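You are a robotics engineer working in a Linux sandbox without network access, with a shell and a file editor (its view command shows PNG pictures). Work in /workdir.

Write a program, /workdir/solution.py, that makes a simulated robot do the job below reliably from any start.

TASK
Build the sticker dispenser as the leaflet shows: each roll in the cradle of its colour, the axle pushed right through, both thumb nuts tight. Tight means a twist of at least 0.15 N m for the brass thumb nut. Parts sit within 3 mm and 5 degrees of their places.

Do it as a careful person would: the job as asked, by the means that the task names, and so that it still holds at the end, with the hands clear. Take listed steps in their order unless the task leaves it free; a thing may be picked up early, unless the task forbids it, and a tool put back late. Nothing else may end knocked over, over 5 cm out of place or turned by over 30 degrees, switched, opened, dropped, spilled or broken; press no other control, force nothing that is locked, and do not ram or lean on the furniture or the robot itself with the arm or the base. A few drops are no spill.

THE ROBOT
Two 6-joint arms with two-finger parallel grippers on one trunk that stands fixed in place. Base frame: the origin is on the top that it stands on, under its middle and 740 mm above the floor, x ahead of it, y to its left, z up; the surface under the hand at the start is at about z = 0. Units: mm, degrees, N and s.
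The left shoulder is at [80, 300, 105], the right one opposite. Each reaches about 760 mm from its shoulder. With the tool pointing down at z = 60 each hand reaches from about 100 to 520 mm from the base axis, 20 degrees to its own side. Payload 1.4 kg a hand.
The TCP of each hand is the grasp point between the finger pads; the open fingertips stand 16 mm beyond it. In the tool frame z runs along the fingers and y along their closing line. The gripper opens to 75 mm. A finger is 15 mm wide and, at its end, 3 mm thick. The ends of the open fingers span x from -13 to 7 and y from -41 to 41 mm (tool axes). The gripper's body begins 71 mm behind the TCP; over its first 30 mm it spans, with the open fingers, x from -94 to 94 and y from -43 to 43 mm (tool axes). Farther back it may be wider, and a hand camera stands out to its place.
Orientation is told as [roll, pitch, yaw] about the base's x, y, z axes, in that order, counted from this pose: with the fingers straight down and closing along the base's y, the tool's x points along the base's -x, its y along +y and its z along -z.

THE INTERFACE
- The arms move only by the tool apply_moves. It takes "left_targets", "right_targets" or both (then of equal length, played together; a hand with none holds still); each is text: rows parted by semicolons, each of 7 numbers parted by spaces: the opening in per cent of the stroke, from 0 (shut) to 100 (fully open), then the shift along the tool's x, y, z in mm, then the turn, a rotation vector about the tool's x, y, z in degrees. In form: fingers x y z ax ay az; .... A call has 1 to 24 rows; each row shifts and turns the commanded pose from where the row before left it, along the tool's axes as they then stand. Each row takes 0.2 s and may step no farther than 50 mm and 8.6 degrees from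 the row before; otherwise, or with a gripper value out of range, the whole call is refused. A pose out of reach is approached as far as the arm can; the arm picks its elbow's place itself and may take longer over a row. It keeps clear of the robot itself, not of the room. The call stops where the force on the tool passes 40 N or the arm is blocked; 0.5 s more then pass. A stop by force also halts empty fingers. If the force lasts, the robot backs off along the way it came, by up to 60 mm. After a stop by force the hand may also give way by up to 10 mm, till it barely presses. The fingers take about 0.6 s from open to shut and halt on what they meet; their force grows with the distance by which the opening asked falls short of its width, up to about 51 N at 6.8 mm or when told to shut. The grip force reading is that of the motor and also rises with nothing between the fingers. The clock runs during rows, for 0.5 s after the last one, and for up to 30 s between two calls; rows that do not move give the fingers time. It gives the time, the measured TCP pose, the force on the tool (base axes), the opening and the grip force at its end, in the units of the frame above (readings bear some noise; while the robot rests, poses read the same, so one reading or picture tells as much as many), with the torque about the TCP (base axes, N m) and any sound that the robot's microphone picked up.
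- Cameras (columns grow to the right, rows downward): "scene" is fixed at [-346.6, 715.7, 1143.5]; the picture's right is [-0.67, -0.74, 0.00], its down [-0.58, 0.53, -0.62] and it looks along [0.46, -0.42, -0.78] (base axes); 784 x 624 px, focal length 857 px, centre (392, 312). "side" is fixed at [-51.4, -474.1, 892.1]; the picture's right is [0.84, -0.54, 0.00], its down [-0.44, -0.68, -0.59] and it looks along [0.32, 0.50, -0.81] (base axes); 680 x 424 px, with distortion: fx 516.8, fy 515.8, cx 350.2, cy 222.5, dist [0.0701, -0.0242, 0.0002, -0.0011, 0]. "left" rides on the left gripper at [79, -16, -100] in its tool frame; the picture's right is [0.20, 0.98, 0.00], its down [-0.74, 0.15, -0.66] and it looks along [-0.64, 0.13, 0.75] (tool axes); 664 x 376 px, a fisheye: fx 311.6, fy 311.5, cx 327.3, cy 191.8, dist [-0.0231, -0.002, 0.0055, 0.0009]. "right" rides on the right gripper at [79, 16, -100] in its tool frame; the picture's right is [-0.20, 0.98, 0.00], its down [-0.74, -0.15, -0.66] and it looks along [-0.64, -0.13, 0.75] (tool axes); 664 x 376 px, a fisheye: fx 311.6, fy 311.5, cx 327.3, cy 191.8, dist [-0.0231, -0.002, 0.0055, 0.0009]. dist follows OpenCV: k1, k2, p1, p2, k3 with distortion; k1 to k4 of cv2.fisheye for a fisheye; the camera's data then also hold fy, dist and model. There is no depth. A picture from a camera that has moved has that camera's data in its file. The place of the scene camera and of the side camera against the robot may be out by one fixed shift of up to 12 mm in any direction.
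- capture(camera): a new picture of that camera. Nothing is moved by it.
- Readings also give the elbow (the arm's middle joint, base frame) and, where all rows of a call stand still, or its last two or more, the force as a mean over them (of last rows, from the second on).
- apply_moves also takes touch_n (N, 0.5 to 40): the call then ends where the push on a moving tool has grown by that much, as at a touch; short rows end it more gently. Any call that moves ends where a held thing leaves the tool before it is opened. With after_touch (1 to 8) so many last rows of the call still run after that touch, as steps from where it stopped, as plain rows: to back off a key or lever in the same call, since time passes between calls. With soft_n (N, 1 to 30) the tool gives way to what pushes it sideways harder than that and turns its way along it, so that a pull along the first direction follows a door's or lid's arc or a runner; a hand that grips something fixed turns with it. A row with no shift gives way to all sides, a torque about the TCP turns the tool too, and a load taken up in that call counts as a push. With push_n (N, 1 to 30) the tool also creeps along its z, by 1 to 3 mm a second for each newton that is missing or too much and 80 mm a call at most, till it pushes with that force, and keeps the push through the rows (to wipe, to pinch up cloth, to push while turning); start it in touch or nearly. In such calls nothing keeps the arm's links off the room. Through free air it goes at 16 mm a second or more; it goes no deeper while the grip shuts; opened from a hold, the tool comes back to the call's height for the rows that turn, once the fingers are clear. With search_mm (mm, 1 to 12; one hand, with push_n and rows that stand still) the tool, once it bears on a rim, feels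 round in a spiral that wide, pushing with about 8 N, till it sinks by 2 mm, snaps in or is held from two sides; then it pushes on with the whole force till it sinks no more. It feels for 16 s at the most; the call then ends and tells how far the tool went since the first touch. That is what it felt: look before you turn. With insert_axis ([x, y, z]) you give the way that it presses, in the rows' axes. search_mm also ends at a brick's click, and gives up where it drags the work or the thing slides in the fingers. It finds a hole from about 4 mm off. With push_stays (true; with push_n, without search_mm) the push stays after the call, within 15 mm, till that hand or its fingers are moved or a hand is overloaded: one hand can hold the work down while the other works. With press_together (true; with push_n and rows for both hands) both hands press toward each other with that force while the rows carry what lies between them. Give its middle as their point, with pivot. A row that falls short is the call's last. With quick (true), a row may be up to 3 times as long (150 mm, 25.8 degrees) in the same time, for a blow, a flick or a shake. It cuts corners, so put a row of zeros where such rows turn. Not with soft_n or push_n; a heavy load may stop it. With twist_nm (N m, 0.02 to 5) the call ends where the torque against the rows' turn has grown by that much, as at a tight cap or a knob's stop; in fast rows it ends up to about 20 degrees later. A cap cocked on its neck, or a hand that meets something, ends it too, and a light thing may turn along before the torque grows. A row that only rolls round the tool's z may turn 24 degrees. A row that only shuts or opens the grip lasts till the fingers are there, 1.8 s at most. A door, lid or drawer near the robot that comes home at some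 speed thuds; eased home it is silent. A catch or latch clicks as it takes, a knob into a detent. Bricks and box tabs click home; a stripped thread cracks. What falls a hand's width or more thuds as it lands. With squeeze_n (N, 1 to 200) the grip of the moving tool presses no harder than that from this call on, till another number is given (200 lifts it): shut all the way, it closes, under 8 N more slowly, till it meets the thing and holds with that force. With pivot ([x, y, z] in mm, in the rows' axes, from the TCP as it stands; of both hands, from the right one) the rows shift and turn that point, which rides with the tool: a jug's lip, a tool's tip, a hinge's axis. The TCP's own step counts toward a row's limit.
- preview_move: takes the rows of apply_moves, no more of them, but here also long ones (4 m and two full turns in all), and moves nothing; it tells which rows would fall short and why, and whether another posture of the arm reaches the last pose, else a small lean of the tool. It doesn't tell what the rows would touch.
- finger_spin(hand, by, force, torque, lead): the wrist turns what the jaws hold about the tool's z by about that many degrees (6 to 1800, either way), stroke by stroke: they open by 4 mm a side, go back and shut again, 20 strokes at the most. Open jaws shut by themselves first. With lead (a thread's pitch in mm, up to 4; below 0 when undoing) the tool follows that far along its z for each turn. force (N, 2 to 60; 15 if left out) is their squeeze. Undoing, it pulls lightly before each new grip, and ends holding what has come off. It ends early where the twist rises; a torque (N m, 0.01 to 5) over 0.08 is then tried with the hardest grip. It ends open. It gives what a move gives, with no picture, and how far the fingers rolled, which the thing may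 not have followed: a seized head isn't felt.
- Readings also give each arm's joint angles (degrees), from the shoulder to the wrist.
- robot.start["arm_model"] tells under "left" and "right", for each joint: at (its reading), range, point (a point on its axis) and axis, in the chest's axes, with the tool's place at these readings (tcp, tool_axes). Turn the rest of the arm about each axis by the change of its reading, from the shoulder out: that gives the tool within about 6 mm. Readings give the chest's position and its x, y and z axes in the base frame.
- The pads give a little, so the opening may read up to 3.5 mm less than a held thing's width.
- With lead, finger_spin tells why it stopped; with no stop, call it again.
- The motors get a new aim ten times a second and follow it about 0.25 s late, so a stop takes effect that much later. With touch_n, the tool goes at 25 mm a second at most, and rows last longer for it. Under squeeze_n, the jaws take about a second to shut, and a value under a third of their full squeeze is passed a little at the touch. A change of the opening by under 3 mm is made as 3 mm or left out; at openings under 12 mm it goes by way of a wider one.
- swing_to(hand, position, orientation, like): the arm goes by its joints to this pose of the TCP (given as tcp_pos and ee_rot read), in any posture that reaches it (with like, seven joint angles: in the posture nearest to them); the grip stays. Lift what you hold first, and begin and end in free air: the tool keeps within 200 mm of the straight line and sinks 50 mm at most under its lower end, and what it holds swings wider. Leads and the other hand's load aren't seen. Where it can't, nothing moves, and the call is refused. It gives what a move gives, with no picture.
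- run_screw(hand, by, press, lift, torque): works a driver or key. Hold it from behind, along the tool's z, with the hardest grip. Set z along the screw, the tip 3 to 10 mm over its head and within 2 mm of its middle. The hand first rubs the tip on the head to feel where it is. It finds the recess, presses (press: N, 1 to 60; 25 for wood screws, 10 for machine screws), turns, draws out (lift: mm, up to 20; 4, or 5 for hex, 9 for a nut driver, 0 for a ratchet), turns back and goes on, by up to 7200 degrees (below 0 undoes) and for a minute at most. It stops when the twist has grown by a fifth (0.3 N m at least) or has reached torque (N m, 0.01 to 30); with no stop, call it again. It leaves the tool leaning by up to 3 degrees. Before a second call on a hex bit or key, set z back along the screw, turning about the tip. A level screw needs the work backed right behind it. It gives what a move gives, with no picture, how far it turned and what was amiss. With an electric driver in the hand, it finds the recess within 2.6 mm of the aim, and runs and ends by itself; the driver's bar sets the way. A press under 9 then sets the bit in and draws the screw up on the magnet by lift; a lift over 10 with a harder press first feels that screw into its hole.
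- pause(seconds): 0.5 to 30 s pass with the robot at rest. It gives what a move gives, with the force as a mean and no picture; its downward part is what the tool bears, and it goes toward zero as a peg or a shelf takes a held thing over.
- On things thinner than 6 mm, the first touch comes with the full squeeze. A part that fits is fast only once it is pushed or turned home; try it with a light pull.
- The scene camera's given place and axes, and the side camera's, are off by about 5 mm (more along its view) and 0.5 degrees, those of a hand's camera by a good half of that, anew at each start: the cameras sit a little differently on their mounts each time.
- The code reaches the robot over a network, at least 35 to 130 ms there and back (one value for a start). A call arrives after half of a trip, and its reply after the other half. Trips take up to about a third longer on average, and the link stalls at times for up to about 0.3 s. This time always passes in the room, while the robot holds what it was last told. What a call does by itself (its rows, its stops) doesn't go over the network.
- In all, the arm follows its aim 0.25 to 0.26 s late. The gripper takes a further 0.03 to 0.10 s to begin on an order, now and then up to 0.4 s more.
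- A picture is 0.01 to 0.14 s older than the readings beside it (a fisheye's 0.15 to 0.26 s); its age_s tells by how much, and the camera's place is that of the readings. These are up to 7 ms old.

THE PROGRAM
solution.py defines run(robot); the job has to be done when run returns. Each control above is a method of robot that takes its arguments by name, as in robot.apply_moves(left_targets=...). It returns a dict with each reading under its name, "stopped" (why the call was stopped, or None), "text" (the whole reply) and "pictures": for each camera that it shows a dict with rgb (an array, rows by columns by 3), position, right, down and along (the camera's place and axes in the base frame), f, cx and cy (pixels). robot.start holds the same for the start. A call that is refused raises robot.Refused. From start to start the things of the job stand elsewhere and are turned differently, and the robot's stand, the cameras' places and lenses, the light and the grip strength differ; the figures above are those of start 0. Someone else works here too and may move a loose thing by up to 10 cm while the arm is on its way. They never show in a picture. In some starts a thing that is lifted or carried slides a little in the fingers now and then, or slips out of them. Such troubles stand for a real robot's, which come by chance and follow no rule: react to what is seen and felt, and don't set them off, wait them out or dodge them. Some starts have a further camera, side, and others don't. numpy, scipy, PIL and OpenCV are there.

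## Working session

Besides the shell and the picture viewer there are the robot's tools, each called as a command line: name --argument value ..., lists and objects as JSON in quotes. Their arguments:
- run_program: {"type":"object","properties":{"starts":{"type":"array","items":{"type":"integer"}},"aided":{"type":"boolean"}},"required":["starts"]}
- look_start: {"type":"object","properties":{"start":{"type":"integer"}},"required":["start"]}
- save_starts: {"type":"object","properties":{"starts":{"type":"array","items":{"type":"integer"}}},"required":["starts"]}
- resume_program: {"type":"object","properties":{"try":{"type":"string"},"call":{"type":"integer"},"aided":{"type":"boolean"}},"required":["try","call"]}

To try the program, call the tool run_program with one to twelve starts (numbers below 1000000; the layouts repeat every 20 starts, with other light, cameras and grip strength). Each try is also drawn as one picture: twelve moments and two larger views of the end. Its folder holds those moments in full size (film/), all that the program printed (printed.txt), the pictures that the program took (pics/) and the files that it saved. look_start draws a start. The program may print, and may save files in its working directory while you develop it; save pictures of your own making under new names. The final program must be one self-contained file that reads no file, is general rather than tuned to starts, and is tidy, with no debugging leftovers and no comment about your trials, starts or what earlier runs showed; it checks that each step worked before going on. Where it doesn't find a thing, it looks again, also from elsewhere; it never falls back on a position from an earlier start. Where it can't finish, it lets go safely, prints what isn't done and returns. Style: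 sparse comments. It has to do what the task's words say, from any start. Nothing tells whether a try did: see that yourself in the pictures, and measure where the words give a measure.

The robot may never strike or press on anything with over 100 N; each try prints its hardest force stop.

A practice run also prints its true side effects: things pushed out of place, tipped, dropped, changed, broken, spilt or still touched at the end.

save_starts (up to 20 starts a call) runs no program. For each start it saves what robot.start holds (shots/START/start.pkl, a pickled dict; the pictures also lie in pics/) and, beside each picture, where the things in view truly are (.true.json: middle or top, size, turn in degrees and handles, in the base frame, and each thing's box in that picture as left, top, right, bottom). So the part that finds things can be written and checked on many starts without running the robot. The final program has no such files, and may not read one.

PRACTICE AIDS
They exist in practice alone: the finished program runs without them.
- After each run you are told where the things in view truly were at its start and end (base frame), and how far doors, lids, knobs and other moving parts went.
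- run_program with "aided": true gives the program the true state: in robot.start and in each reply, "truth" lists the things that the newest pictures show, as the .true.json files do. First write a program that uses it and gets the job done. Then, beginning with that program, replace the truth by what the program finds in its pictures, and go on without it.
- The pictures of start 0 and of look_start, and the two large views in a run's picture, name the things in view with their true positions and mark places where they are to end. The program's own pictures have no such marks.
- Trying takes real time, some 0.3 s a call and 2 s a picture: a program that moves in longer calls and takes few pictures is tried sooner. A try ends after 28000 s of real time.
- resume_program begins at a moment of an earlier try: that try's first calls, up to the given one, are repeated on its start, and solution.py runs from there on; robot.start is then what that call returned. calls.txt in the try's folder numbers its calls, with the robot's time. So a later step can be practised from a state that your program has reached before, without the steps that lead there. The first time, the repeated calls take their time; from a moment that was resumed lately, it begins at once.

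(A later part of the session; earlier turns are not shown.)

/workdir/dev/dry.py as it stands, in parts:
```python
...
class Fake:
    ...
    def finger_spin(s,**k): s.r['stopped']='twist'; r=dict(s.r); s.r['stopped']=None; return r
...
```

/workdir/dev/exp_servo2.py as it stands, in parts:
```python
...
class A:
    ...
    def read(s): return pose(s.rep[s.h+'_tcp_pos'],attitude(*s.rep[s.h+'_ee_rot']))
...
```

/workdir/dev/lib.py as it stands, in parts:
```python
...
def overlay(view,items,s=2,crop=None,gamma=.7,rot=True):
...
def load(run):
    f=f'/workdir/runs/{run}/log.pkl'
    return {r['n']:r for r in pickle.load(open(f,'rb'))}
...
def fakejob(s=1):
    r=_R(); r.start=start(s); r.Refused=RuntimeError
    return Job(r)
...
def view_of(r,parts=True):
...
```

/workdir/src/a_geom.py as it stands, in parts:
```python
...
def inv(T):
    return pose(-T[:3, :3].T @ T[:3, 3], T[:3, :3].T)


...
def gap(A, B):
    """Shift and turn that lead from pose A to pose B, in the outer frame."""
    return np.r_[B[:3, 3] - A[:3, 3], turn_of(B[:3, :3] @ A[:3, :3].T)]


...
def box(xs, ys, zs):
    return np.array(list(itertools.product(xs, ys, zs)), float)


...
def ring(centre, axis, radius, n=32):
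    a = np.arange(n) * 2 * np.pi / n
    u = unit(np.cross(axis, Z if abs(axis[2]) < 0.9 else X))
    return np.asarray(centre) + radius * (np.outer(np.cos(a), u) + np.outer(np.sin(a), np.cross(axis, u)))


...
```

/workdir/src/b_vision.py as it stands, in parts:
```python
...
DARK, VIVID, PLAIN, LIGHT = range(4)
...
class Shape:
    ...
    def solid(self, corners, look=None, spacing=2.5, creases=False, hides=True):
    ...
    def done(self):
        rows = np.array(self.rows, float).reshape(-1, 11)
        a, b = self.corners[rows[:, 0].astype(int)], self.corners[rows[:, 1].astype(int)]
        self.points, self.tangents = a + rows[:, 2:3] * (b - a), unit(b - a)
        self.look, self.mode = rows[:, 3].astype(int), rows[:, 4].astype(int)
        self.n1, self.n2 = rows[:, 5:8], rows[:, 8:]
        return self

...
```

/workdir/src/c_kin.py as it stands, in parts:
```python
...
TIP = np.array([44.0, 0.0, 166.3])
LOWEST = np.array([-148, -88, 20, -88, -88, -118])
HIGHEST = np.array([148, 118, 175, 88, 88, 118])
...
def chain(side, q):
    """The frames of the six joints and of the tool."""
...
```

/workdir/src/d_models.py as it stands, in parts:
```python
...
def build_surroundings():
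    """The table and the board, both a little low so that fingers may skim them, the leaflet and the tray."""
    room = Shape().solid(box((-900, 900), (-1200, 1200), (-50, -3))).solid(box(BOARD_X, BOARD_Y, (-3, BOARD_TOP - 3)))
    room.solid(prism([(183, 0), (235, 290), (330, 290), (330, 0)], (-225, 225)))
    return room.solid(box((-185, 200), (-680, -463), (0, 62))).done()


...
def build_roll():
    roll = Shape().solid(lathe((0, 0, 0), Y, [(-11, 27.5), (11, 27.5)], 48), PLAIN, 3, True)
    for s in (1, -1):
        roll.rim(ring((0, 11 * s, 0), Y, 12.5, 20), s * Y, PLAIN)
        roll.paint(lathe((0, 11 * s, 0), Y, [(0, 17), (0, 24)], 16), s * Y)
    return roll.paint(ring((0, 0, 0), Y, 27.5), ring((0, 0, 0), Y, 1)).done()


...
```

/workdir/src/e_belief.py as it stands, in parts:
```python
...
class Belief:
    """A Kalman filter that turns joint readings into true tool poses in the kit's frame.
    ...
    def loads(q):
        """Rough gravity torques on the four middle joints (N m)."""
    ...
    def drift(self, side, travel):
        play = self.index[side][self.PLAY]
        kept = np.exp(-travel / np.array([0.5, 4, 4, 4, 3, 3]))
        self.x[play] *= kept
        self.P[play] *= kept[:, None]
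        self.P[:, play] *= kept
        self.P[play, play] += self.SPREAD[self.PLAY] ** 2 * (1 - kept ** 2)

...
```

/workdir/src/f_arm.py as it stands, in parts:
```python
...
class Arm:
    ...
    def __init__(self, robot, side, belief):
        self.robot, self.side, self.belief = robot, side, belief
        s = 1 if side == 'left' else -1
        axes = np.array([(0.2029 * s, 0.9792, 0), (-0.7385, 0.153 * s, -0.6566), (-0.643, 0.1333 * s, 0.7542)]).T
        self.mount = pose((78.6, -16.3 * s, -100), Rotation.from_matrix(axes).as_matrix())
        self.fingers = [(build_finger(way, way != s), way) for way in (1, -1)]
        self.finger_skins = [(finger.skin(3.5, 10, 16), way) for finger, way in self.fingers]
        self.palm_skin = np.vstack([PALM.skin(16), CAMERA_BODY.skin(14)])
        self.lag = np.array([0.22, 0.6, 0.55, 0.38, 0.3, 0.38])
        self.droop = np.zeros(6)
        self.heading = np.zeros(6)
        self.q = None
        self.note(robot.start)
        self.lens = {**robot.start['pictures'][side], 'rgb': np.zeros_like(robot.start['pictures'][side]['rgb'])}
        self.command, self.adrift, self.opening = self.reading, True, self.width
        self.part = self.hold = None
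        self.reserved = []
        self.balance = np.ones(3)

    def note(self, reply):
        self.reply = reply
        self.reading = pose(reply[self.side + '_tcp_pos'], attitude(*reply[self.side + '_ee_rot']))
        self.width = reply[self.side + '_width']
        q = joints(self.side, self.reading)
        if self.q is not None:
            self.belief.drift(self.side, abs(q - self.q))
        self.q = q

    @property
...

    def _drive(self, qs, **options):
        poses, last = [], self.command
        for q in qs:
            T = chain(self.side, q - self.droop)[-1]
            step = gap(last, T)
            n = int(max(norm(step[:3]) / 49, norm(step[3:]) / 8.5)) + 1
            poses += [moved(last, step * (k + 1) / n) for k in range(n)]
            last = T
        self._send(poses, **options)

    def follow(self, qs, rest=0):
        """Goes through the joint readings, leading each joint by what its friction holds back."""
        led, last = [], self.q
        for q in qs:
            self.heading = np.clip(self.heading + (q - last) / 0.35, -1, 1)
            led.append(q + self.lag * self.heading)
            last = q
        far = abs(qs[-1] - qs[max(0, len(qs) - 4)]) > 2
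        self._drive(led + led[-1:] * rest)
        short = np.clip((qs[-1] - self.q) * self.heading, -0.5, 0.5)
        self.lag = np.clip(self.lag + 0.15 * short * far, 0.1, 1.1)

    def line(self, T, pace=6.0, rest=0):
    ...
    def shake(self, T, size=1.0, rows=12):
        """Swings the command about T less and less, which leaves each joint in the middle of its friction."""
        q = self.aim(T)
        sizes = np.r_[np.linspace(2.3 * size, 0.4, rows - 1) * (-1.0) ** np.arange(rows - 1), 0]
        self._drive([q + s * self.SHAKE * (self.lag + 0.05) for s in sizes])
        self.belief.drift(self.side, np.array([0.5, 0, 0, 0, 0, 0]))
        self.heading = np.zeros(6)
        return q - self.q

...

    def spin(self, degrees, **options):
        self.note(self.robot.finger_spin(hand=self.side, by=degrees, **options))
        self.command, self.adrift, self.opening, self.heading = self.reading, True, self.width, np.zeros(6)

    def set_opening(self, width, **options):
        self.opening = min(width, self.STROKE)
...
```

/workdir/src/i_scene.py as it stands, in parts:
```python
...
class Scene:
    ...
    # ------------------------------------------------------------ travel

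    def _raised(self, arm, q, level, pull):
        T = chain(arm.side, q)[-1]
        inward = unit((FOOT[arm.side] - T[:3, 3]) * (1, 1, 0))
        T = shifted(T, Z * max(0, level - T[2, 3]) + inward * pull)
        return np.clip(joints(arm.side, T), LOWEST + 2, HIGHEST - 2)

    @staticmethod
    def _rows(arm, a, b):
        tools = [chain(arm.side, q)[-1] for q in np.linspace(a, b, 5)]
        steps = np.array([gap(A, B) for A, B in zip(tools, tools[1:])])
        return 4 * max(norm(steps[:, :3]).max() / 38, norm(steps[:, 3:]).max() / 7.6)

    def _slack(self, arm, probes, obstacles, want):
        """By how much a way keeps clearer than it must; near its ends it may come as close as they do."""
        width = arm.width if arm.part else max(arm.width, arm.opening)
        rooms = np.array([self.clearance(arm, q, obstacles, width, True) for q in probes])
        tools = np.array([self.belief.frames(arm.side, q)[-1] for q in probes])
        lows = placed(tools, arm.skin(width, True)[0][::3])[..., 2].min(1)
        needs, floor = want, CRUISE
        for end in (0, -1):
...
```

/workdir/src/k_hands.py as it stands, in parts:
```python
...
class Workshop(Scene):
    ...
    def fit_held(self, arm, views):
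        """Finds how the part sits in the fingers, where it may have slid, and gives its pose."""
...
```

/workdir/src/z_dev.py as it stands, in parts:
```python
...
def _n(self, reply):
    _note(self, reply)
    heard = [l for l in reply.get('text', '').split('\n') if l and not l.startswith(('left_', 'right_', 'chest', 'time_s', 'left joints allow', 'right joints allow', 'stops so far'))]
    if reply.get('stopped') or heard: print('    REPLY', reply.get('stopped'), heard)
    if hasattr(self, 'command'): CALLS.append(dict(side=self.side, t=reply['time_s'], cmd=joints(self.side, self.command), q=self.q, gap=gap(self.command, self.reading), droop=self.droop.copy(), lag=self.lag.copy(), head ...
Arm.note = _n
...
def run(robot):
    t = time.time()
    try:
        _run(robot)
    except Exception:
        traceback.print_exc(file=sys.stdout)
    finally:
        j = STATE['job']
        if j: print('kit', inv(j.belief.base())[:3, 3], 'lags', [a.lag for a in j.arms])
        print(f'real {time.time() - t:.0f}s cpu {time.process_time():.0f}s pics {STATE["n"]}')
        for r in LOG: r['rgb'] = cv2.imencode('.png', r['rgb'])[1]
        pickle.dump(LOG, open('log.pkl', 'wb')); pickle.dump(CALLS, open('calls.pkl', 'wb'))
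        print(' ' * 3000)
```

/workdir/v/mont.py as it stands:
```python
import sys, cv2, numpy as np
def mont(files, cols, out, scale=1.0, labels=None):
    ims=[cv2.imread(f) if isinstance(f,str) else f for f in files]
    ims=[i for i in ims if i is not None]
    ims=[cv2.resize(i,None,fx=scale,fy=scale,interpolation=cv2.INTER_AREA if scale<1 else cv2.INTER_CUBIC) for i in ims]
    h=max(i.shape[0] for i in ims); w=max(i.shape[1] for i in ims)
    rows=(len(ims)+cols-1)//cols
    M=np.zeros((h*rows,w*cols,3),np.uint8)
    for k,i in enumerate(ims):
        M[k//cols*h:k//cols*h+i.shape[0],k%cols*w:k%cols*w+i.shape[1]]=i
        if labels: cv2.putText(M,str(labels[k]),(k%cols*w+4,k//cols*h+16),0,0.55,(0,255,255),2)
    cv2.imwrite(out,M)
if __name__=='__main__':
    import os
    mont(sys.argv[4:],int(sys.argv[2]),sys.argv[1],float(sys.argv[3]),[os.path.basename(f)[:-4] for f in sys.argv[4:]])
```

View /workdir/start0/pics/000_scene.png

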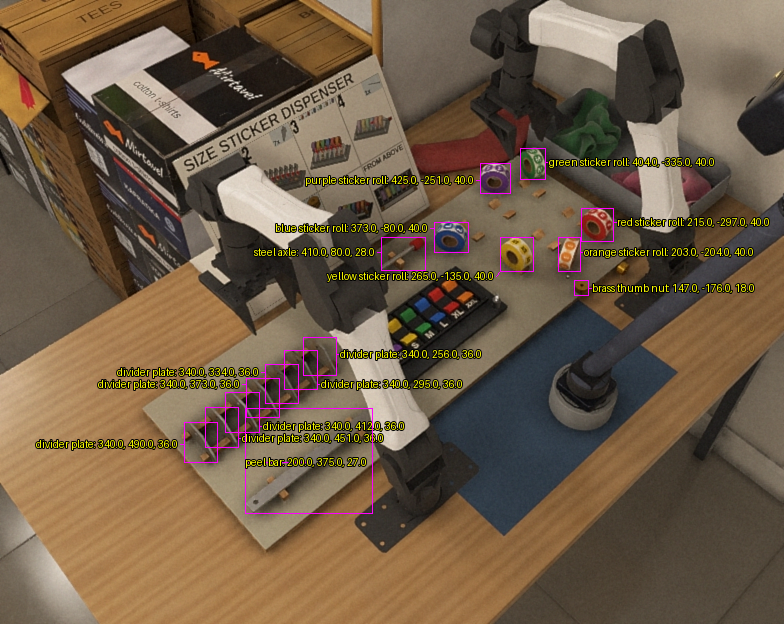

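```bash
cd /workdir && ls runs | tail -20 && ls runs/013_start1 && cat dev/dry.py && cat dev/lib.py && cat dev/show.py
```

```text
009_start12
009_start13
009_start15
009_start18
009_start2
009_start3
009_start4
009_start5
009_start6
009_start8
009_start9
010_start1
010_start16
010_start4
011_start1
011_start4
012_start1
013_start1
013_start18
013_start2
calls.pkl
calls.txt
film
film.png
log.pkl
pics
printed.txt
solution.py
exec(open('/workdir/dev/lib.py').read())
import traceback
NUTS={0:[(147,-176,18),(129,-271,11,90)],1:[(230,-180,18),(215,-219,18)],2:[(230,-230,18),(259,-329,18)],3:[(191,-231,18),(129,-175,11,43)],4:[(252,-222,18),(176,-128,6)],
5:[(230,-130,18),(76,-167,6)],6:[(246,-281,18),(192,-338,18)],8:[(212,-124,18),(230,-80,18)],9:[(230,-230,18),(193,-300,18)],12:[(230,-80,18),(176,-187,6)],13:[(195,-174,18),(180,-130,18)],
15:[(125,-227,6),(180,-305,18)],16:[(230,-330,18),(166,-404,6)],18:[(230,-280,18),(223,-324,18)]}
class Fake:
    class Refused(Exception): pass
    def __init__(s,n):
        s.start=start(n); s.r=dict(s.start); s.r['stopped']=None; s.r['text']=''; s.t=0; s.grip=0
    def put(s,h,T):
        s.r[h+'_tcp_pos']=T[:3,3].copy(); s.r[h+'_ee_rot']=Rotation.from_matrix(T[:3,:3]@DOWN).as_euler('xyz',degrees=True)
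    def apply_moves(s,left_targets=None,right_targets=None,**k):
        h='left' if left_targets else 'right'; T=tcp(s.r,h)
        for row in (left_targets or right_targets).split(';'):
            v=np.array(row.split(),float); T=T@nudge(v[1:]); s.t+=.2
            q=joints(h,T)
            if spare(q)<-1.9: print('LIMIT',q)
        s.t+=.6; s.put(h,T); s.r[h+'_width']=max(v[0]*.755,s.grip if v[0]==0 else 0); return dict(s.r)
    def swing_to(s,**k): return dict(s.r)
    def finger_spin(s,**k): s.r['stopped']='twist'; r=dict(s.r); s.r['stopped']=None; return r
class V: pass
def look(self,arm):
    v=V(); v.tool=arm.T; v.T=arm.T@arm.mount; v.blockers=[]; v.located=True; self.robot.t+=.1; return v
Scene.look=look
def refit(self,part,views,T=None):
    m=self.move
    if norm(part.T[:3,3]-m.end[:3,3])<14 and norm(part.T[:3,3]-m.start[:3,3])>0.01: self.record(part,m.end)
    return True
Job.refit=refit
Job.fit_held=lambda self,arm,views: arm.T@arm.hold
_pick=Job.pick
def pick(self,part,move,*a):
    self.move=move; self.robot.grip=move.grip.width; g=move.start@move.grip.T; e=move.end@move.grip.T
    self.out.append(f"{part.name.split()[0][:3]}:{move.arm.side[0]}{move.cost:.1f}"+('' if move.final else f'>{move.end[:2,3].round(0)}')+(f'w{move.grip.width}' if move.grip.width in(22,19.6) and 'nut' not in part.name else ''))
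    return _pick(self,part,move,*a)
Job.pick=pick
_w=Job.watch
def watch(self,*a):
    r=_w(self,*a); self.out.append('W' if r else 'NOWATCH'); return r
Job.watch=watch
def setup(s):
    j=Job(Fake(s)); K=kit_of(s); j.belief.kit=pose(K); j.out=[]
    for a in j.arms: a.lag*=0; a.lag+=0.001
    for p in [*j.plates,j.axle,j.bar]: p.T=pose(p.near)
    for p in j.rolls:
        t=[t for t in truth(s) if t['name'].startswith(p.colour)][0]
        p.T=pose(t['centre']-K,turn(Z*(t['yaw']-90)))
    for p,n in zip(j.nuts,NUTS.get(s,[K+(-100,-260,18),K+(-100,-335,18)])): p.T=pose(np.array(n[:3])-K,turn(Y*(n[3] if len(n)>3 else 0)))
    return j
if __name__=='__main__':
  for s in map(int,sys.argv[1:]):
    j=setup(s); t=time.time()
    try:
        for a in j.arms: j.park(a)
        for p in j.parts:
            if isinstance(p,Plate): p.T=p.goal
            else: j.install(p)
    except Exception as e:
        print(repr(e)) if isinstance(e,Trouble) else traceback.print_exc()
    print(s,' '.join(j.out),f'sim {j.robot.t:.0f} cpu {time.time()-t:.0f}',flush=True)
import sys,os,glob,pickle,json,time
sys.path.insert(0,'/workdir/v')
from mont import mont
for f in sorted(glob.glob('/workdir/src/[a-y]_*.py')):
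    exec(compile(open(f).read(),f,'exec'))
np.set_printoptions(precision=2,suppress=True,linewidth=170)
def rpy(r,p,y): return Rotation.from_euler('xyz',[r,p,y],degrees=True).as_matrix()@np.diag([-1.,1,-1])
def overlay(view,items,s=2,crop=None,gamma=.7,rot=True):
    im=(255*(np.clip(view.rgb,0,255)/255)**gamma).astype('u1')[...,::-1]
    x0,y0,x1,y1=crop or (0,0,im.shape[1],im.shape[0])
    x0=max(0,int(x0));y0=max(0,int(y0));x1=int(x1);y1=int(y1)
    im=cv2.resize(np.ascontiguousarray(im[y0:y1,x0:x1]),None,fx=s,fy=s,interpolation=cv2.INTER_CUBIC)
    cols=[(0,255,0),(255,255,0),(0,0,255),(255,0,255)]
    for shape,T in items:
        idx,look=view.outline(shape,T)
        for (u,v),l in zip(view.pixels(act(T,shape.points[idx])),look):
            cv2.circle(im,(int(((u-x0+.5)*s-.5)*16),int(((v-y0+.5)*s-.5)*16)),12 if s<3 else 20,cols[l],-1,cv2.LINE_AA,4)
    return cv2.rotate(im,cv2.ROTATE_180) if rot and view.fisheye else im
def planeview(view,O,U,V,ur,vr,s,gamma=.6,step=10):
    us=np.arange(ur[0],ur[1],np.sign(ur[1]-ur[0])/s);vs=np.arange(vr[0],vr[1],np.sign(vr[1]-vr[0])/s)
    Pp=np.array(O,float)+us[None,:,None]*U+vs[:,None,None]*V
    uv=view.pixels(Pp).astype('f4')
    im=cv2.remap(view.rgb,uv,None,cv2.INTER_CUBIC)
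    im=np.ascontiguousarray((255*(np.clip(im,0,255)/255)**gamma).astype('u1')[...,::-1])
    for u in range(-1000,1000,step):
        if min(ur)<u<max(ur):
            c=int(abs(u-ur[0])*s); cv2.putText(im,str(u),(c-10,12),0,.35,(0,255,255))
            for v in range(-1000,1000,step):
                if min(vr)<v<max(vr): cv2.circle(im,(c,int(abs(v-vr[0])*s)),1,(0,255,255),-1)
    for v in range(-1000,1000,step):
        if min(vr)<v<max(vr): cv2.putText(im,str(v),(0,int(abs(v-vr[0])*s)+4),0,.35,(0,255,255))
    return im
def tcp(r,h): return pose(r[h+'_tcp_pos'],rpy(*r[h+'_ee_rot']))
def start(s): return pickle.load(open(f'/workdir/shots/{s}/start.pkl','rb'))
SHAPES=dict(Plate=PLATE,Roll=ROLL,Axle=AXLE,Bar=BAR,Nut=NUT)
def load(run):
    f=f'/workdir/runs/{run}/log.pkl'
    return {r['n']:r for r in pickle.load(open(f,'rb'))}
class _R: pass
def fakejob(s=1):
    r=_R(); r.start=start(s); r.Refused=RuntimeError
    return Job(r)
_J={}
def view_of(r,parts=True):
    if not _J: _J['j']=fakejob()
    j=_J['j']; arm=j.arms[r['side']=='right']
    v=View({**r['lens'],'rgb':cv2.imdecode(r['rgb'],1)})
    v.T=r['T']; v.tool=r['tool']; v.balance=r['balance']; v.located=True; v.n=r['n']
    v.blockers=[(KIT,np.eye(4),-0.3),(ROOM,np.eye(4),0.)]+[(s,T,1.2) for s,T in arm.solids(v.tool,r['width'])]
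    v.blockers+=[(s,T,3.) for s,T in j.other(arm).solids(*r['partner'])]
    v.items={n:(copy.copy(SHAPES[k]),T) for n,k,T in r['items']}
    if parts: v.blockers+=[(s,T,0.7) for s,T in v.items.values()]
    return v
def show(r,s=2,crop=None,kit=True,marks=True):
    v=view_of(r)
    items=[(KIT,np.eye(4))] if kit else []
    fits={n:(v.items[n][0] if n in v.items else SHAPES[k],T) for n,k,T in r['fits']}
    items+=list({**v.items,**fits}.values())
    im=overlay(v,items if marks else [],s,crop)
    cv2.putText(im,f"{r['n']} {r['side']}",(5,20),0,.7,(0,255,255),2)
    return im

def truth(s):
    out={}
    for f in glob.glob(f'/workdir/shots/{s}/**/*.true.json',recursive=True):
        d=json.load(open(f))
        for t in (d if isinstance(d,list) else d.get('things',d)):
            out[(t['name'],tuple(np.round(t['centre'])))]=t
    return list(out.values())
def kit_of(s):
    a=[t for t in truth(s) if 'axle' in t['name']][0]['centre']
    return np.array([round(a[0]-130),round(a[1]),0.])
# usage: show.py run n1,n2,.. [scale] [cols] [nomarks]
exec(open('/workdir/dev/lib.py').read())
L=load(sys.argv[1]); s=float(sys.argv[3]) if len(sys.argv)>3 else 1.2
cols=int(sys.argv[4]) if len(sys.argv)>4 else 2
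mont([show(L[int(n)],s,marks=len(sys.argv)<6) for n in sys.argv[2].split(',')],cols,'/workdir/v/m.png',1)
```

```bash
cd /workdir && grep -v "^    line\|^    shake" runs/013_start1/printed.txt | sed -n '/PLAN axle/,$p' | cut -c1-220 | head -150
```

```text
(no output)
```

```bash
cd /workdir && grep -n "PLAN\|spin\|Trace\|trying" runs/013_start1/printed.txt | cut -c1-260 | head -50; sed -n '/PLAN thumb nut 1/,$p' runs/013_start1/printed.txt | cut -c1-200 | head -60; grep -n "PLAN\|spin\|Trace\|trying" runs/010_start1/printed.txt | cut -c1-200 | head -50
```

```text
25:PLAN purple roll right cost 2.0 final w 55 z [ 0.49 -0.03 -0.87] [ 0.    0.5  -0.87] 0.1s
52:PLAN green roll right cost 0.9 final w 55 z [ 0.33  0.01 -0.94] [ 0.    0.34 -0.94] 0.1s
76:PLAN peel bar left cost 1.1 final w 20 z [ 0.  0. -1.] [ 0.  0. -1.] 0.1s
109:PLAN thumb nut 1 right cost 0.2 via [-112. -160.   18.] w 22 z [ 0.01 -0.01 -1.  ] [ 0.  0. -1.] 0.6s
131:PLAN thumb nut 1 left cost 1.9 final w 22 z [ 0. -0. -1.] [ 0.  0. -1.] 0.1s
154:    spin (1080,) {'force': 15, 'torque': 0.25, 'lead': 1} the arm has no room for the strokes | ['time_s: 242.3', 'fingers rolled: 63.0', 'strokes: 4', 'stopped: the arm has no room for the strokes'] [-65.71 111.88  63.38] 20.7 [0.12, 0.13, -0.02]
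158:    spin (1080,) {'force': 15, 'torque': 0.25, 'lead': 1} None | ['time_s: 301.6', 'fingers rolled: 2.0', 'strokes: 2'] [-66.04 111.11  61.3 ] 75.0 [0.07, 0.06, 0.1]
162:    spin (1080,) {'force': 15, 'torque': 0.25, 'lead': 1} the grip shut on nothing | ['time_s: 343.1', 'fingers rolled: 2.0', 'strokes: 2', 'stopped: the grip shut on nothing'] [-76.27 103.92  59.22] 0.0 [-0.01, 0.1, 0.06]
166:    spin (1080,) {'force': 15, 'torque': 0.25, 'lead': 1} the jaws are shut, and hold nothing | ['time_s: 345.4', 'fingers rolled: 0.0', 'strokes: 0', 'stopped: the jaws are shut, and hold nothing'] [-76.55 103.6   59.28] 0.0 [0.04, 0.1, 0.05]
172:PLAN thumb nut 2 right cost 1.9 final w 22 z [-0.01  0.01 -1.  ] [ 0.  0. -1.] 0.1s
198:    spin (1080,) {'force': 15, 'torque': 0.25, 'lead': 1} None | ['time_s: 459.4', 'fingers rolled: 123.0', 'strokes: 5'] [ -59.69 -116.24   49.85] 75.0 [-0.1, 0.04, 0.0]
202:    spin (1080,) {'force': 15, 'torque': 0.25, 'lead': 1} the arm has no room for the strokes | ['time_s: 489.1', 'fingers rolled: 3.0', 'strokes: 3', 'stopped: the arm has no room for the strokes'] [ -60.63 -116.55   46.46] 26.4 [-0.03, 0.04, -0.03]
206:    spin (1080,) {'force': 15, 'torque': 0.25, 'lead': 1} the grip shut on nothing | ['time_s: 525.4', 'fingers rolled: 2.0', 'strokes: 2', 'stopped: the grip shut on nothing'] [ -51.09 -133.64   38.16] 0.0 [-0.09, -0.07, 0.02]
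210:    spin (1080,) {'force': 15, 'torque': 0.25, 'lead': 1} the jaws are shut, and hold nothing | ['time_s: 527.6', 'fingers rolled: 0.0', 'strokes: 0', 'stopped: the jaws are shut, and hold nothing'] [ -50.35 -134.54   38.66] 0.0 [-0.08, -0.07, 0.05]
PLAN thumb nut 1 right cost 0.2 via [-112. -160.   18.] w 22 z [ 0.01 -0.01 -1.  ] [ 0.  0. -1.] 0.6s
  [159] travel left [ 20. -20.  95.  80.   0.   0.] err [-0.3 -0.2  0.8  0.2 -0.2  0. ]
  [162] travel right [ 20. -13. 128.  64.  -1. -37.] err [ 0.3  1.4 -0.6  0.4 -0.2  0. ]
[162] pic 28 right kit 0.69/350 [-1.1  -0.1   0.34  0.05  0.08  0.11] 
  refit thumb nut 1 ok 0.78 n72 [-114.7 -299.    17.7] off 417.4 mm 0.5 deg
    line err [-0.3  1.2  0.   0.4 -0.1  0.1] F [0.0, 1.8, 3.8]
    opening 0 -> 21.0 22.8
    line err [-0.3 -0.2 -1.8 -0.   0.   0.1] F [0.7, 0.0, -2.0]
  [173] travel right [ 55.  11. 108.  60.  -1.   3.] err [-1.1  1.8  0.4  0.6 -0.2  0.1]
[173] pic 29 right kit 0.80/340 [ 0.69 -0.96 -0.04 -0.04  0.   -0.17] 
  held thumb nut 1 0.81/43 v1 at [ -50.  -273.   -14.2    0.6   -0.2   -0. ] hold [-0.8 -0.1 19. ]
    line err [-0.   1.8  0.9  0.5 -0.2 -0. ] F [0.4, 0.6, 2.1]
    shake [-0.   1.8  0.9  0.5 -0.2 -0. ] -> [-1.1  0.9 -1.1  0.4  0.2  0.2]
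[177] pic 30 right kit 0.82/304 [-0.11  0.24 -0.14  0.02 -0.03  0.1 ] 
  held thumb nut 1 0.71/38 v1 at [ -51.2 -272.6  -19.9    0.5    0.1    0. ] hold [-0.9 -0.1 19.2]
    line err [-0.1  1.2  3.1  0.3  0.1 -0.1] F [-1.1, 1.0, 4.2]
[179] pic 31 right kit 0.82/283 [-0.49  0.31  0.04 -0.01 -0.02  0.11] 
  held thumb nut 1 0.58/31 v1 at [ -50.6 -272.4  -30.7    0.3    0.1    0. ] hold [-0.9 -0.1 19.2]
    opening 34 -> 33.9 0.0
    line err [ 1.5  0.4 -0.2  0.  -0.1 -0.2] F [-0.6, 0.7, -2.4]
[183] pic 32 right kit 0.76/469 [-0.48  0.45 -0.44  0.04  0.03  0.11] 
  refit thumb nut 1 ok 0.86 n78 [-112.8 -158.4   17.9] off 278.8 mm 0.2 deg
PLAN thumb nut 1 left cost 1.9 final w 22 z [ 0. -0. -1.] [ 0.  0. -1.] 0.1s
  [187] travel right [-20. -20.  95.  80.   0.   0.] err [-1.5  0.7 -0.  -0.4 -0.  -0.6]
  [192] travel left [-67.  41.  60.  77.  -2.   7.] err [-0.1 -1.5  3.7 -0.7 -0.3  0.2]
[192] pic 33 left kit 0.75/491 [ 0.74  0.45  0.09  0.05 -0.25  0.09] 
  refit thumb nut 1 ok 0.76 n70 [-112.7 -158.1   17.7] off 278.5 mm 0.1 deg
    line err [-2.   0.7 -0.2 -0.1  0.1  0.1] F [-2.4, 6.6, -1.9]
    shake [-2.   0.7 -0.2 -0.1  0.1  0.1] -> [-1.6  0.5  1.4  0.2  0.  -0.2]
    line err [-0.4 -1.3  3.5 -0.2 -0.2 -0.1] F [0.0, -0.3, 3.3]
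    line err [-0.2 -1.4  3.  -0.3 -0.3 -0.1] F [-0.8, 0.1, 1.5]
    opening 0 -> 19.8 22.0
    line err [ 0.6  0.3 -2.3  0.4  0.1  0. ] F [-1.1, 1.6, -2.4]
  [207] travel left [-32.  -1. 114.  65.  -2. -28.] err [ 0.8  0.4  0.   0.  -0.2 -0.1]
[207] pic 34 left kit 0.66/430 [-0.54 -0.77  0.07 -0.06  0.02 -0.2 ] 
  held thumb nut 1 0.56/26 v1 at [ 1.2 -1.9 27.9  0.2 -0.1 -0. ] hold [-0.6  0.1 11.4]
    line err [ 0.6 -1.3  0.1  0.2 -0.  -0.3] F [0.8, -1.9, 2.3]
    shake [ 0.6 -1.3  0.1  0.2 -0.  -0.3] -> [ 0.8  0.7 -0.5 -0.   0.1  0.2]
    shake [ 0.8  0.7 -0.5 -0.   0.1  0.2] -> [ 0.   0.1 -0.2  0.  -0.   0.1]
[214] pic 35 left kit 0.65/398 [-0.15  0.43 -0.43  0.06  0.06  0.06] 
  held thumb nut 1 0.64/30 v1 at [-0.2  0.6 12.9  0.2  0.1  0. ] hold [-0.6  0.1 11.3]
    line err [ 0.5 -0.7  0.9 -0.1 -0.3  0. ] F [0.2, -0.4, 2.1]
[216] pic 36 left kit 0.63/393 [ 0.17  0.36  0.04 -0.02 -0.01  0.09] 
  held thumb nut 1 0.71/34 v1 at [ 0.7 -0.3  6.6 -0.1 -0.2  0. ] hold [-0.4  0.1 11.1]
    REPLY the arm has no room for the strokes ['fingers rolled: 63.0', 'strokes: 4', 'stopped: the arm has no room for the strokes']
    spin (1080,) {'force': 15, 'torque': 0.25, 'lead': 1} the arm has no room for the strokes | ['time_s: 242.3', 'fingers rolled: 63.0', 'strokes: 4', 'stopped: the arm has no room for the strokes'] 
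[242] pic 37 left kit 0.83/411 [ 1.04  0.55  0.44 -0.03  0.    0.15] 
  refit thumb nut 1 ok 0.56 n41 [-61.8 113.9  55. ] off 6.6 mm 0.4 deg
    REPLY None ['fingers rolled: 2.0', 'strokes: 2']
    spin (1080,) {'force': 15, 'torque': 0.25, 'lead': 1} None | ['time_s: 301.6', 'fingers rolled: 2.0', 'strokes: 2'] [-66.04 111.11  61.3 ] 75.0 [0.07, 0.06, 0.1]
[302] pic 38 left kit 0.81/375 [ 0.48  0.59  0.1   0.03 -0.01  0.19] 
  refit thumb nut 1 ok 0.60 n56 [-61.8 114.   55. ] off 6.6 mm 0.3 deg
    REPLY the grip shut on nothing ['fingers rolled: 2.0', 'strokes: 2', 'stopped: the grip shut on nothing']
    spin (1080,) {'force': 15, 'torque': 0.25, 'lead': 1} the grip shut on nothing | ['time_s: 343.1', 'fingers rolled: 2.0', 'strokes: 2', 'stopped: the grip shut on nothing'] [-76.27 103.92  59.22] 
[343] pic 39 left kit 0.80/362 [-0.31 -0.27  0.24 -0.13  0.08 -0.07] 
  refit thumb nut 1 ok 0.64 n58 [-61.9 113.9  55. ] off 6.6 mm 0.3 deg
    REPLY the jaws are shut, and hold nothing ['fingers rolled: 0.0', 'strokes: 0', 'stopped: the jaws are shut, and hold nothing']
    spin (1080,) {'force': 15, 'torque': 0.25, 'lead': 1} the jaws are shut, and hold nothing | ['time_s: 345.4', 'fingers rolled: 0.0', 'strokes: 0', 'stopped: the jaws are shut, and hold nothing'] [
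[345] pic 40 left kit 0.82/371 [ 0.03  0.08  0.17 -0.03  0.02  0.06] 
  refit thumb nut 1 ok 0.67 n60 [-61.8 114.   55. ] off 6.6 mm 0.5 deg
25:PLAN plate 1 left cost 0.3 final w 3 z [ 0.17  0.   -0.98] [ 0.17  0.   -0.98] 0.0s
49:PLAN plate 2 left cost 0.2 final w 3 z [ 0.  0. -1.] [ 0.  0. -1.] 0.0s
70:PLAN plate 3 left cost 0.0 final w 3 z [ 0.  0. -1.] [ 0.  0. -1.] 0.0s
90:PLAN plate 4 left cost 0.0 final w 3 z [ 0.  0. -1.] [ 0.  0. -1.] 0.0s
115:PLAN plate 5 left cost 0.0 final w 3 z [ 0.  0. -1.] [ 0.  0. -1.] 0.0s
139:PLAN plate 6 left cost 0.0 final w 3 z [ 0.  0. -1.] [ 0.  0. -1.] 0.0s
162:PLAN plate 7 left cost 0.0 final w 3 z [ 0.  0. -1.] [ 0.  0. -1.] 0.0s
192:PLAN purple roll right cost 2.8 final w 55 z [ 0.5  -0.03 -0.87] [ 0.    0.5  -0.87] 0.1s
232:PLAN yellow roll left cost 1.1 final w 55 z [ 0.25 -0.18 -0.95] [-0.   -0.17 -0.98] 0.1s
254:PLAN yellow roll left cost 0.4 final w 55 z [-0.01  0.02 -1.  ] [ 0.  0. -1.] 0.1s
274:PLAN yellow roll left cost 0.5 final w 55 z [ 0.    0.02 -1.  ] [ 0.  0. -1.] 0.1s
294:PLAN green roll right cost 1.3 final w 55 z [ 0.34  0.01 -0.94] [ 0.    0.34 -0.94] 0.1s
468:the green roll does not sit down; trying again
469:Traceback (most recent call last):
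488:Traceback (most recent call last):
```

```bash
cd /workdir && export OMP_NUM_THREADS=1 && cat dev/fitlag.py && python dev/fitlag.py 013_start1 013_start2 013_start18 2>&1 | tail -30; grep -n "held purple" runs/010_start16/printed.txt | head; grep -n -B1 "held purple" runs/010_start16/printed.txt | grep pic | head -5
```

```text
exec(open('/workdir/dev/lib.py').read())
from scipy.optimize import least_squares
def jac(side,q):
    T=chain(side,q)[-1]; return np.array([gap(T,chain(side,q+.01*e)[-1])/.01 for e in np.eye(6)]).T
W=np.array([1,1,1,4,4,4.])
groups={}
for run in sys.argv[1:]:
    for c in pickle.load(open(f'/workdir/runs/{run}/calls.pkl','rb')):
        if c['by'] in('follow','shake') and abs(c['gap'][:3]).max()<20 and c['q'][2]>40:
            groups.setdefault((run,c['side']),[]).append(c)
def design(c):
    J=jac(c['side'],c['q'])*W[:,None]; h=c['heading']*(c['by']=='follow'); L=Belief.loads(c['q'])
    cols=[-J[:,j]*h[j] for j in range(6)]+[-J[:,1]*h[1]*abs(L[0]),J[:,0],J[:,1],J[:,2],J[:,3],J[:,4],J[:,5],J[:,1]*L[0],J[:,1]*bool(c['part'])]
    return np.array(cols).T,c['gap']*W
print('lag x6, lag2/load, offs x6, off2/load, off2/part')
allc=sum(groups.values(),[])
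for k,cs in [*groups.items(),('all',allc)]:
    A,b=map(np.concatenate,zip(*map(design,cs)))
    r=least_squares(lambda x:np.r_[A@x-b,0.5*x[6:]],np.zeros(A.shape[1]),loss='soft_l1',f_scale=1)
    res=(A@r.x-b).reshape(-1,6)/W
    print(k,len(cs),r.x,'mad',np.median(abs(res),0)*1.48)
lag x6, lag2/load, offs x6, off2/load, off2/part
('013_start1', 'right') 48 [ 0.23  0.55  0.53  0.35  0.26  0.33  0.06  0.    0.07  0.1  -0.04  0.12 -0.08  0.05  0.05] mad [0.9  1.35 1.43 0.2  0.23 0.13]
('013_start1', 'left') 30 [ 0.26  0.5   0.54  0.34  0.25  0.46  0.05  0.02  0.05  0.01  0.03 -0.03 -0.04  0.02  0.21] mad [0.86 0.65 1.06 0.15 0.26 0.15]
('013_start2', 'right') 45 [ 0.27  0.38  0.59  0.43  0.41  0.39  0.1  -0.03  0.15 -0.24  0.26 -0.15  0.06  0.03  0.2 ] mad [0.82 1.17 1.37 0.45 0.25 0.15]
('013_start2', 'left') 36 [ 0.15  0.73  0.52  0.32  0.33  0.41 -0.08 -0.04 -0.2   0.45 -0.22  0.04  0.09  0.04  0.18] mad [0.72 0.91 0.74 0.16 0.15 0.1 ]
('013_start18', 'right') 47 [ 0.19  0.54  0.54  0.38  0.32  0.28  0.06 -0.03  0.06 -0.03  0.02 -0.09 -0.03  0.05  0.11] mad [1.12 0.68 1.16 0.22 0.21 0.11]
('013_start18', 'left') 35 [ 0.19  0.72  0.39  0.3   0.27  0.42  0.01  0.03 -0.04 -0.02  0.08 -0.1  -0.06  0.03  0.27] mad [0.4  0.58 0.99 0.1  0.2  0.12]
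all 241 [ 0.22  0.51  0.54  0.37  0.34  0.37  0.06 -0.01  0.01  0.06  0.01 -0.03  0.    0.04  0.16] mad [0.93 0.87 1.27 0.19 0.22 0.15]
210:  held purple roll 0.28/26 v1 at [-1.9 -1.3 55.3  0.  -0.  -0.3] hold [ 1.6 -0.   1.2]
217:  held purple roll 0.20/17 v1 at [-1.1 -1.5 45.5 -0.1  0.   0.1] hold [ 1.6 -0.   1.2]
220:  held purple roll 0.15/13 v1 at [ 0.4  0.7 47.2  0.2 -0.   0.1] hold [ 1.6 -0.   1.2]
223:  held purple roll 0.29/19 v1 at [-0.4 -1.1 15.2  0.6 -0.  -0. ] hold [ 1.6 -0.   1.2]
226:  held purple roll 0.25/16 v1 at [-0.1 -1.2 15.3  0.9 -0.  -0.4] hold [ 1.6 -0.   1.2]
233:  held purple roll 0.29/19 v1 at [ 0.3 -1.1 15.4  0.4 -0.  -0.1] hold [ 1.6 -0.   1.2]
239:  held purple roll 0.28/18 v1 at [ 0.2 -0.8 15.2 -0.  -0.  -0.1] hold [ 1.6 -0.   1.2]
245:  held purple roll 0.23/15 v1 at [ 0.1 -0.9 15.1  0.4 -0.  -0. ] hold [ 1.6 -0.   1.2]
251:  held purple roll 0.24/16 v1 at [ 0.3 -0.8 15.2  0.2 -0.  -0.1] hold [ 1.6 -0.   1.2]
254:  held purple roll 0.28/18 v1 at [-0.1 -0.6 14.7  1.1 -0.  -0.2] hold [ 1.6 -0.   1.2]
209-[275] pic 49 right kit 0.72/465 [ 1.08 -0.95  0.3  -0.1  -0.09  0.04] 
216-[286] pic 50 right kit 0.70/451 [-0.19  0.35 -0.26 -0.06 -0.04  0.16] 
219-[289] pic 51 right kit 0.69/442 [-0.19 -0.    0.03 -0.03 -0.02  0.02] 
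222-[293] pic 52 right kit 0.70/409 [-0.1  -0.03  1.09  0.04 -0.07  0.03] 
225-[296] pic 53 right kit 0.67/401 [ 0.08 -0.29  0.03 -0.05  0.03  0.01] 
```

```bash
cd /workdir && python - <<'EOF'
import re
def sub(f,a,b,n=1):
    s=open(f).read(); assert a in s,(f,a); open(f,'w').write(s.replace(a,b) if n==0 else s.replace(a,b,n))
f='src/f_arm.py'
sub(f,"        self.lag = np.array([0.22, 0.6, 0.55, 0.38, 0.3, 0.38])\n","")
sub(f,"            self.belief.drift(self.side, abs(q - self.q))\n","            self.belief.drift(self.side, abs(q - self.q))\n            self.droop *= np.exp(-abs(q - self.q).max() / 25)\n")
sub(f,"    def _drive(self, qs, **options):","""    @staticmethod
    def lag(q):
        \"\"\"By how much friction holds each joint behind its command.\"\"\"
        return np.array([0.22, 0.51 + 0.06 * abs(Belief.loads(q)[0]), 0.54, 0.37, 0.34, 0.37])

    def _drive(self, qs, **options):""")
sub(f,"            T = chain(self.side, q - self.droop)[-1]\n","            sag = np.eye(6)[1] * (0.04 * Belief.loads(q)[0] + 0.15 * bool(self.part))\n            T = chain(self.side, q - sag - self.droop)[-1]\n")
sub(f,"led.append(q + self.lag * self.heading)","led.append(q + self.lag(q) * self.heading)")
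sub(f,"""        far = abs(qs[-1] - qs[max(0, len(qs) - 4)]) > 2
        self._drive(led + led[-1:] * rest)
        short = np.clip((qs[-1] - self.q) * self.heading, -0.5, 0.5)
        self.lag = np.clip(self.lag + 0.15 * short * far, 0.1, 1.1)
""","""        self._drive(led + led[-1:] * rest)
""")
sub(f,"(self.lag + 0.05)","(self.lag(q) + 0.05)")
sub(f,"""    def spin(self, degrees, **options):
        self.note(self.robot.finger_spin(hand=self.side, by=degrees, **options))
        self.command, self.adrift, self.opening, self.heading = self.reading, True, self.width, np.zeros(6)

""","")
sub('src/c_kin.py',"LOWEST = np.array([-148, -88, 20,","LOWEST = np.array([-148, -88, 29,")
f='src/d_models.py'
sub(f,"[(-11, 27.5), (11, 27.5)]","[(-11, 27.85), (11, 27.85)]")
sub(f,"Y, 12.5, 20), s * Y, PLAIN)","Y, 12.7, 20), s * Y, PLAIN)")
sub(f,"ring((0, 0, 0), Y, 27.5)","ring((0, 0, 0), Y, 27.85)")
sub(f,'so that fingers may skim them, the leaflet and the tray."""','so that fingers may skim them; the leaflet, tray, wall and shelves."""')
sub(f,"    return room.solid(box((-185, 200), (-680, -463), (0, 62))).done()","    room.solid(box((-900, 900), (-790, -690), (0, 1200))).solid(box((400, 900), (-690, 700), (0, 1200)))\n    return room.solid(box((-185, 200), (-680, -463), (0, 62))).done()")
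f='src/z_dev.py'
s=open(f).read()
s=re.sub(r"wrap\(Arm, 'spin'.*\n","",s)
s=s.replace("lag=self.lag.copy(), ","").replace(", 'lags', [a.lag for a in j.arms]","").replace("'stops so far'","'stops so far', 'head pan'")
open(f,'w').write(s)
sub('dev/dry.py',"    for a in j.arms: a.lag*=0; a.lag+=0.001\n","    Arm.lag=staticmethod(lambda q: np.full(6,.001))\n")
EOF
cat > dev/t_held.py <<'EOF'
exec(open('/workdir/dev/lib.py').read())
# re-run fit_held on logged pictures: t_held.py RUN n1,n2 [name]
L=load(sys.argv[1]); j=fakejob(); ims=[]
for n in map(int,sys.argv[2].split(',')):
    r=L[n]; v=view_of(r); name,kind,T=r['fits'][0]
    p=[p for p in j.parts if p.name==name][0]; arm=j.arms[r['side']=='right']
    v.blockers=[b for b in v.blockers if b[0] is not v.items.get(name,[0])[0]]
    arm.part=p; arm.hold=inv(r['tool'])@T
    t=time.time(); T2=j.fit_held(arm,[v]); print(n,name,gap(T,T2).round(1),arm.hold[:3,3].round(1),getattr(arm,'sure',None),f'{time.time()-t:.1f}s')
    ims.append(overlay(v,[(p.shape,T2)],1.2))
mont(ims,2,'/workdir/v/m.png',1)
EOF
```

```text
(no output)
```

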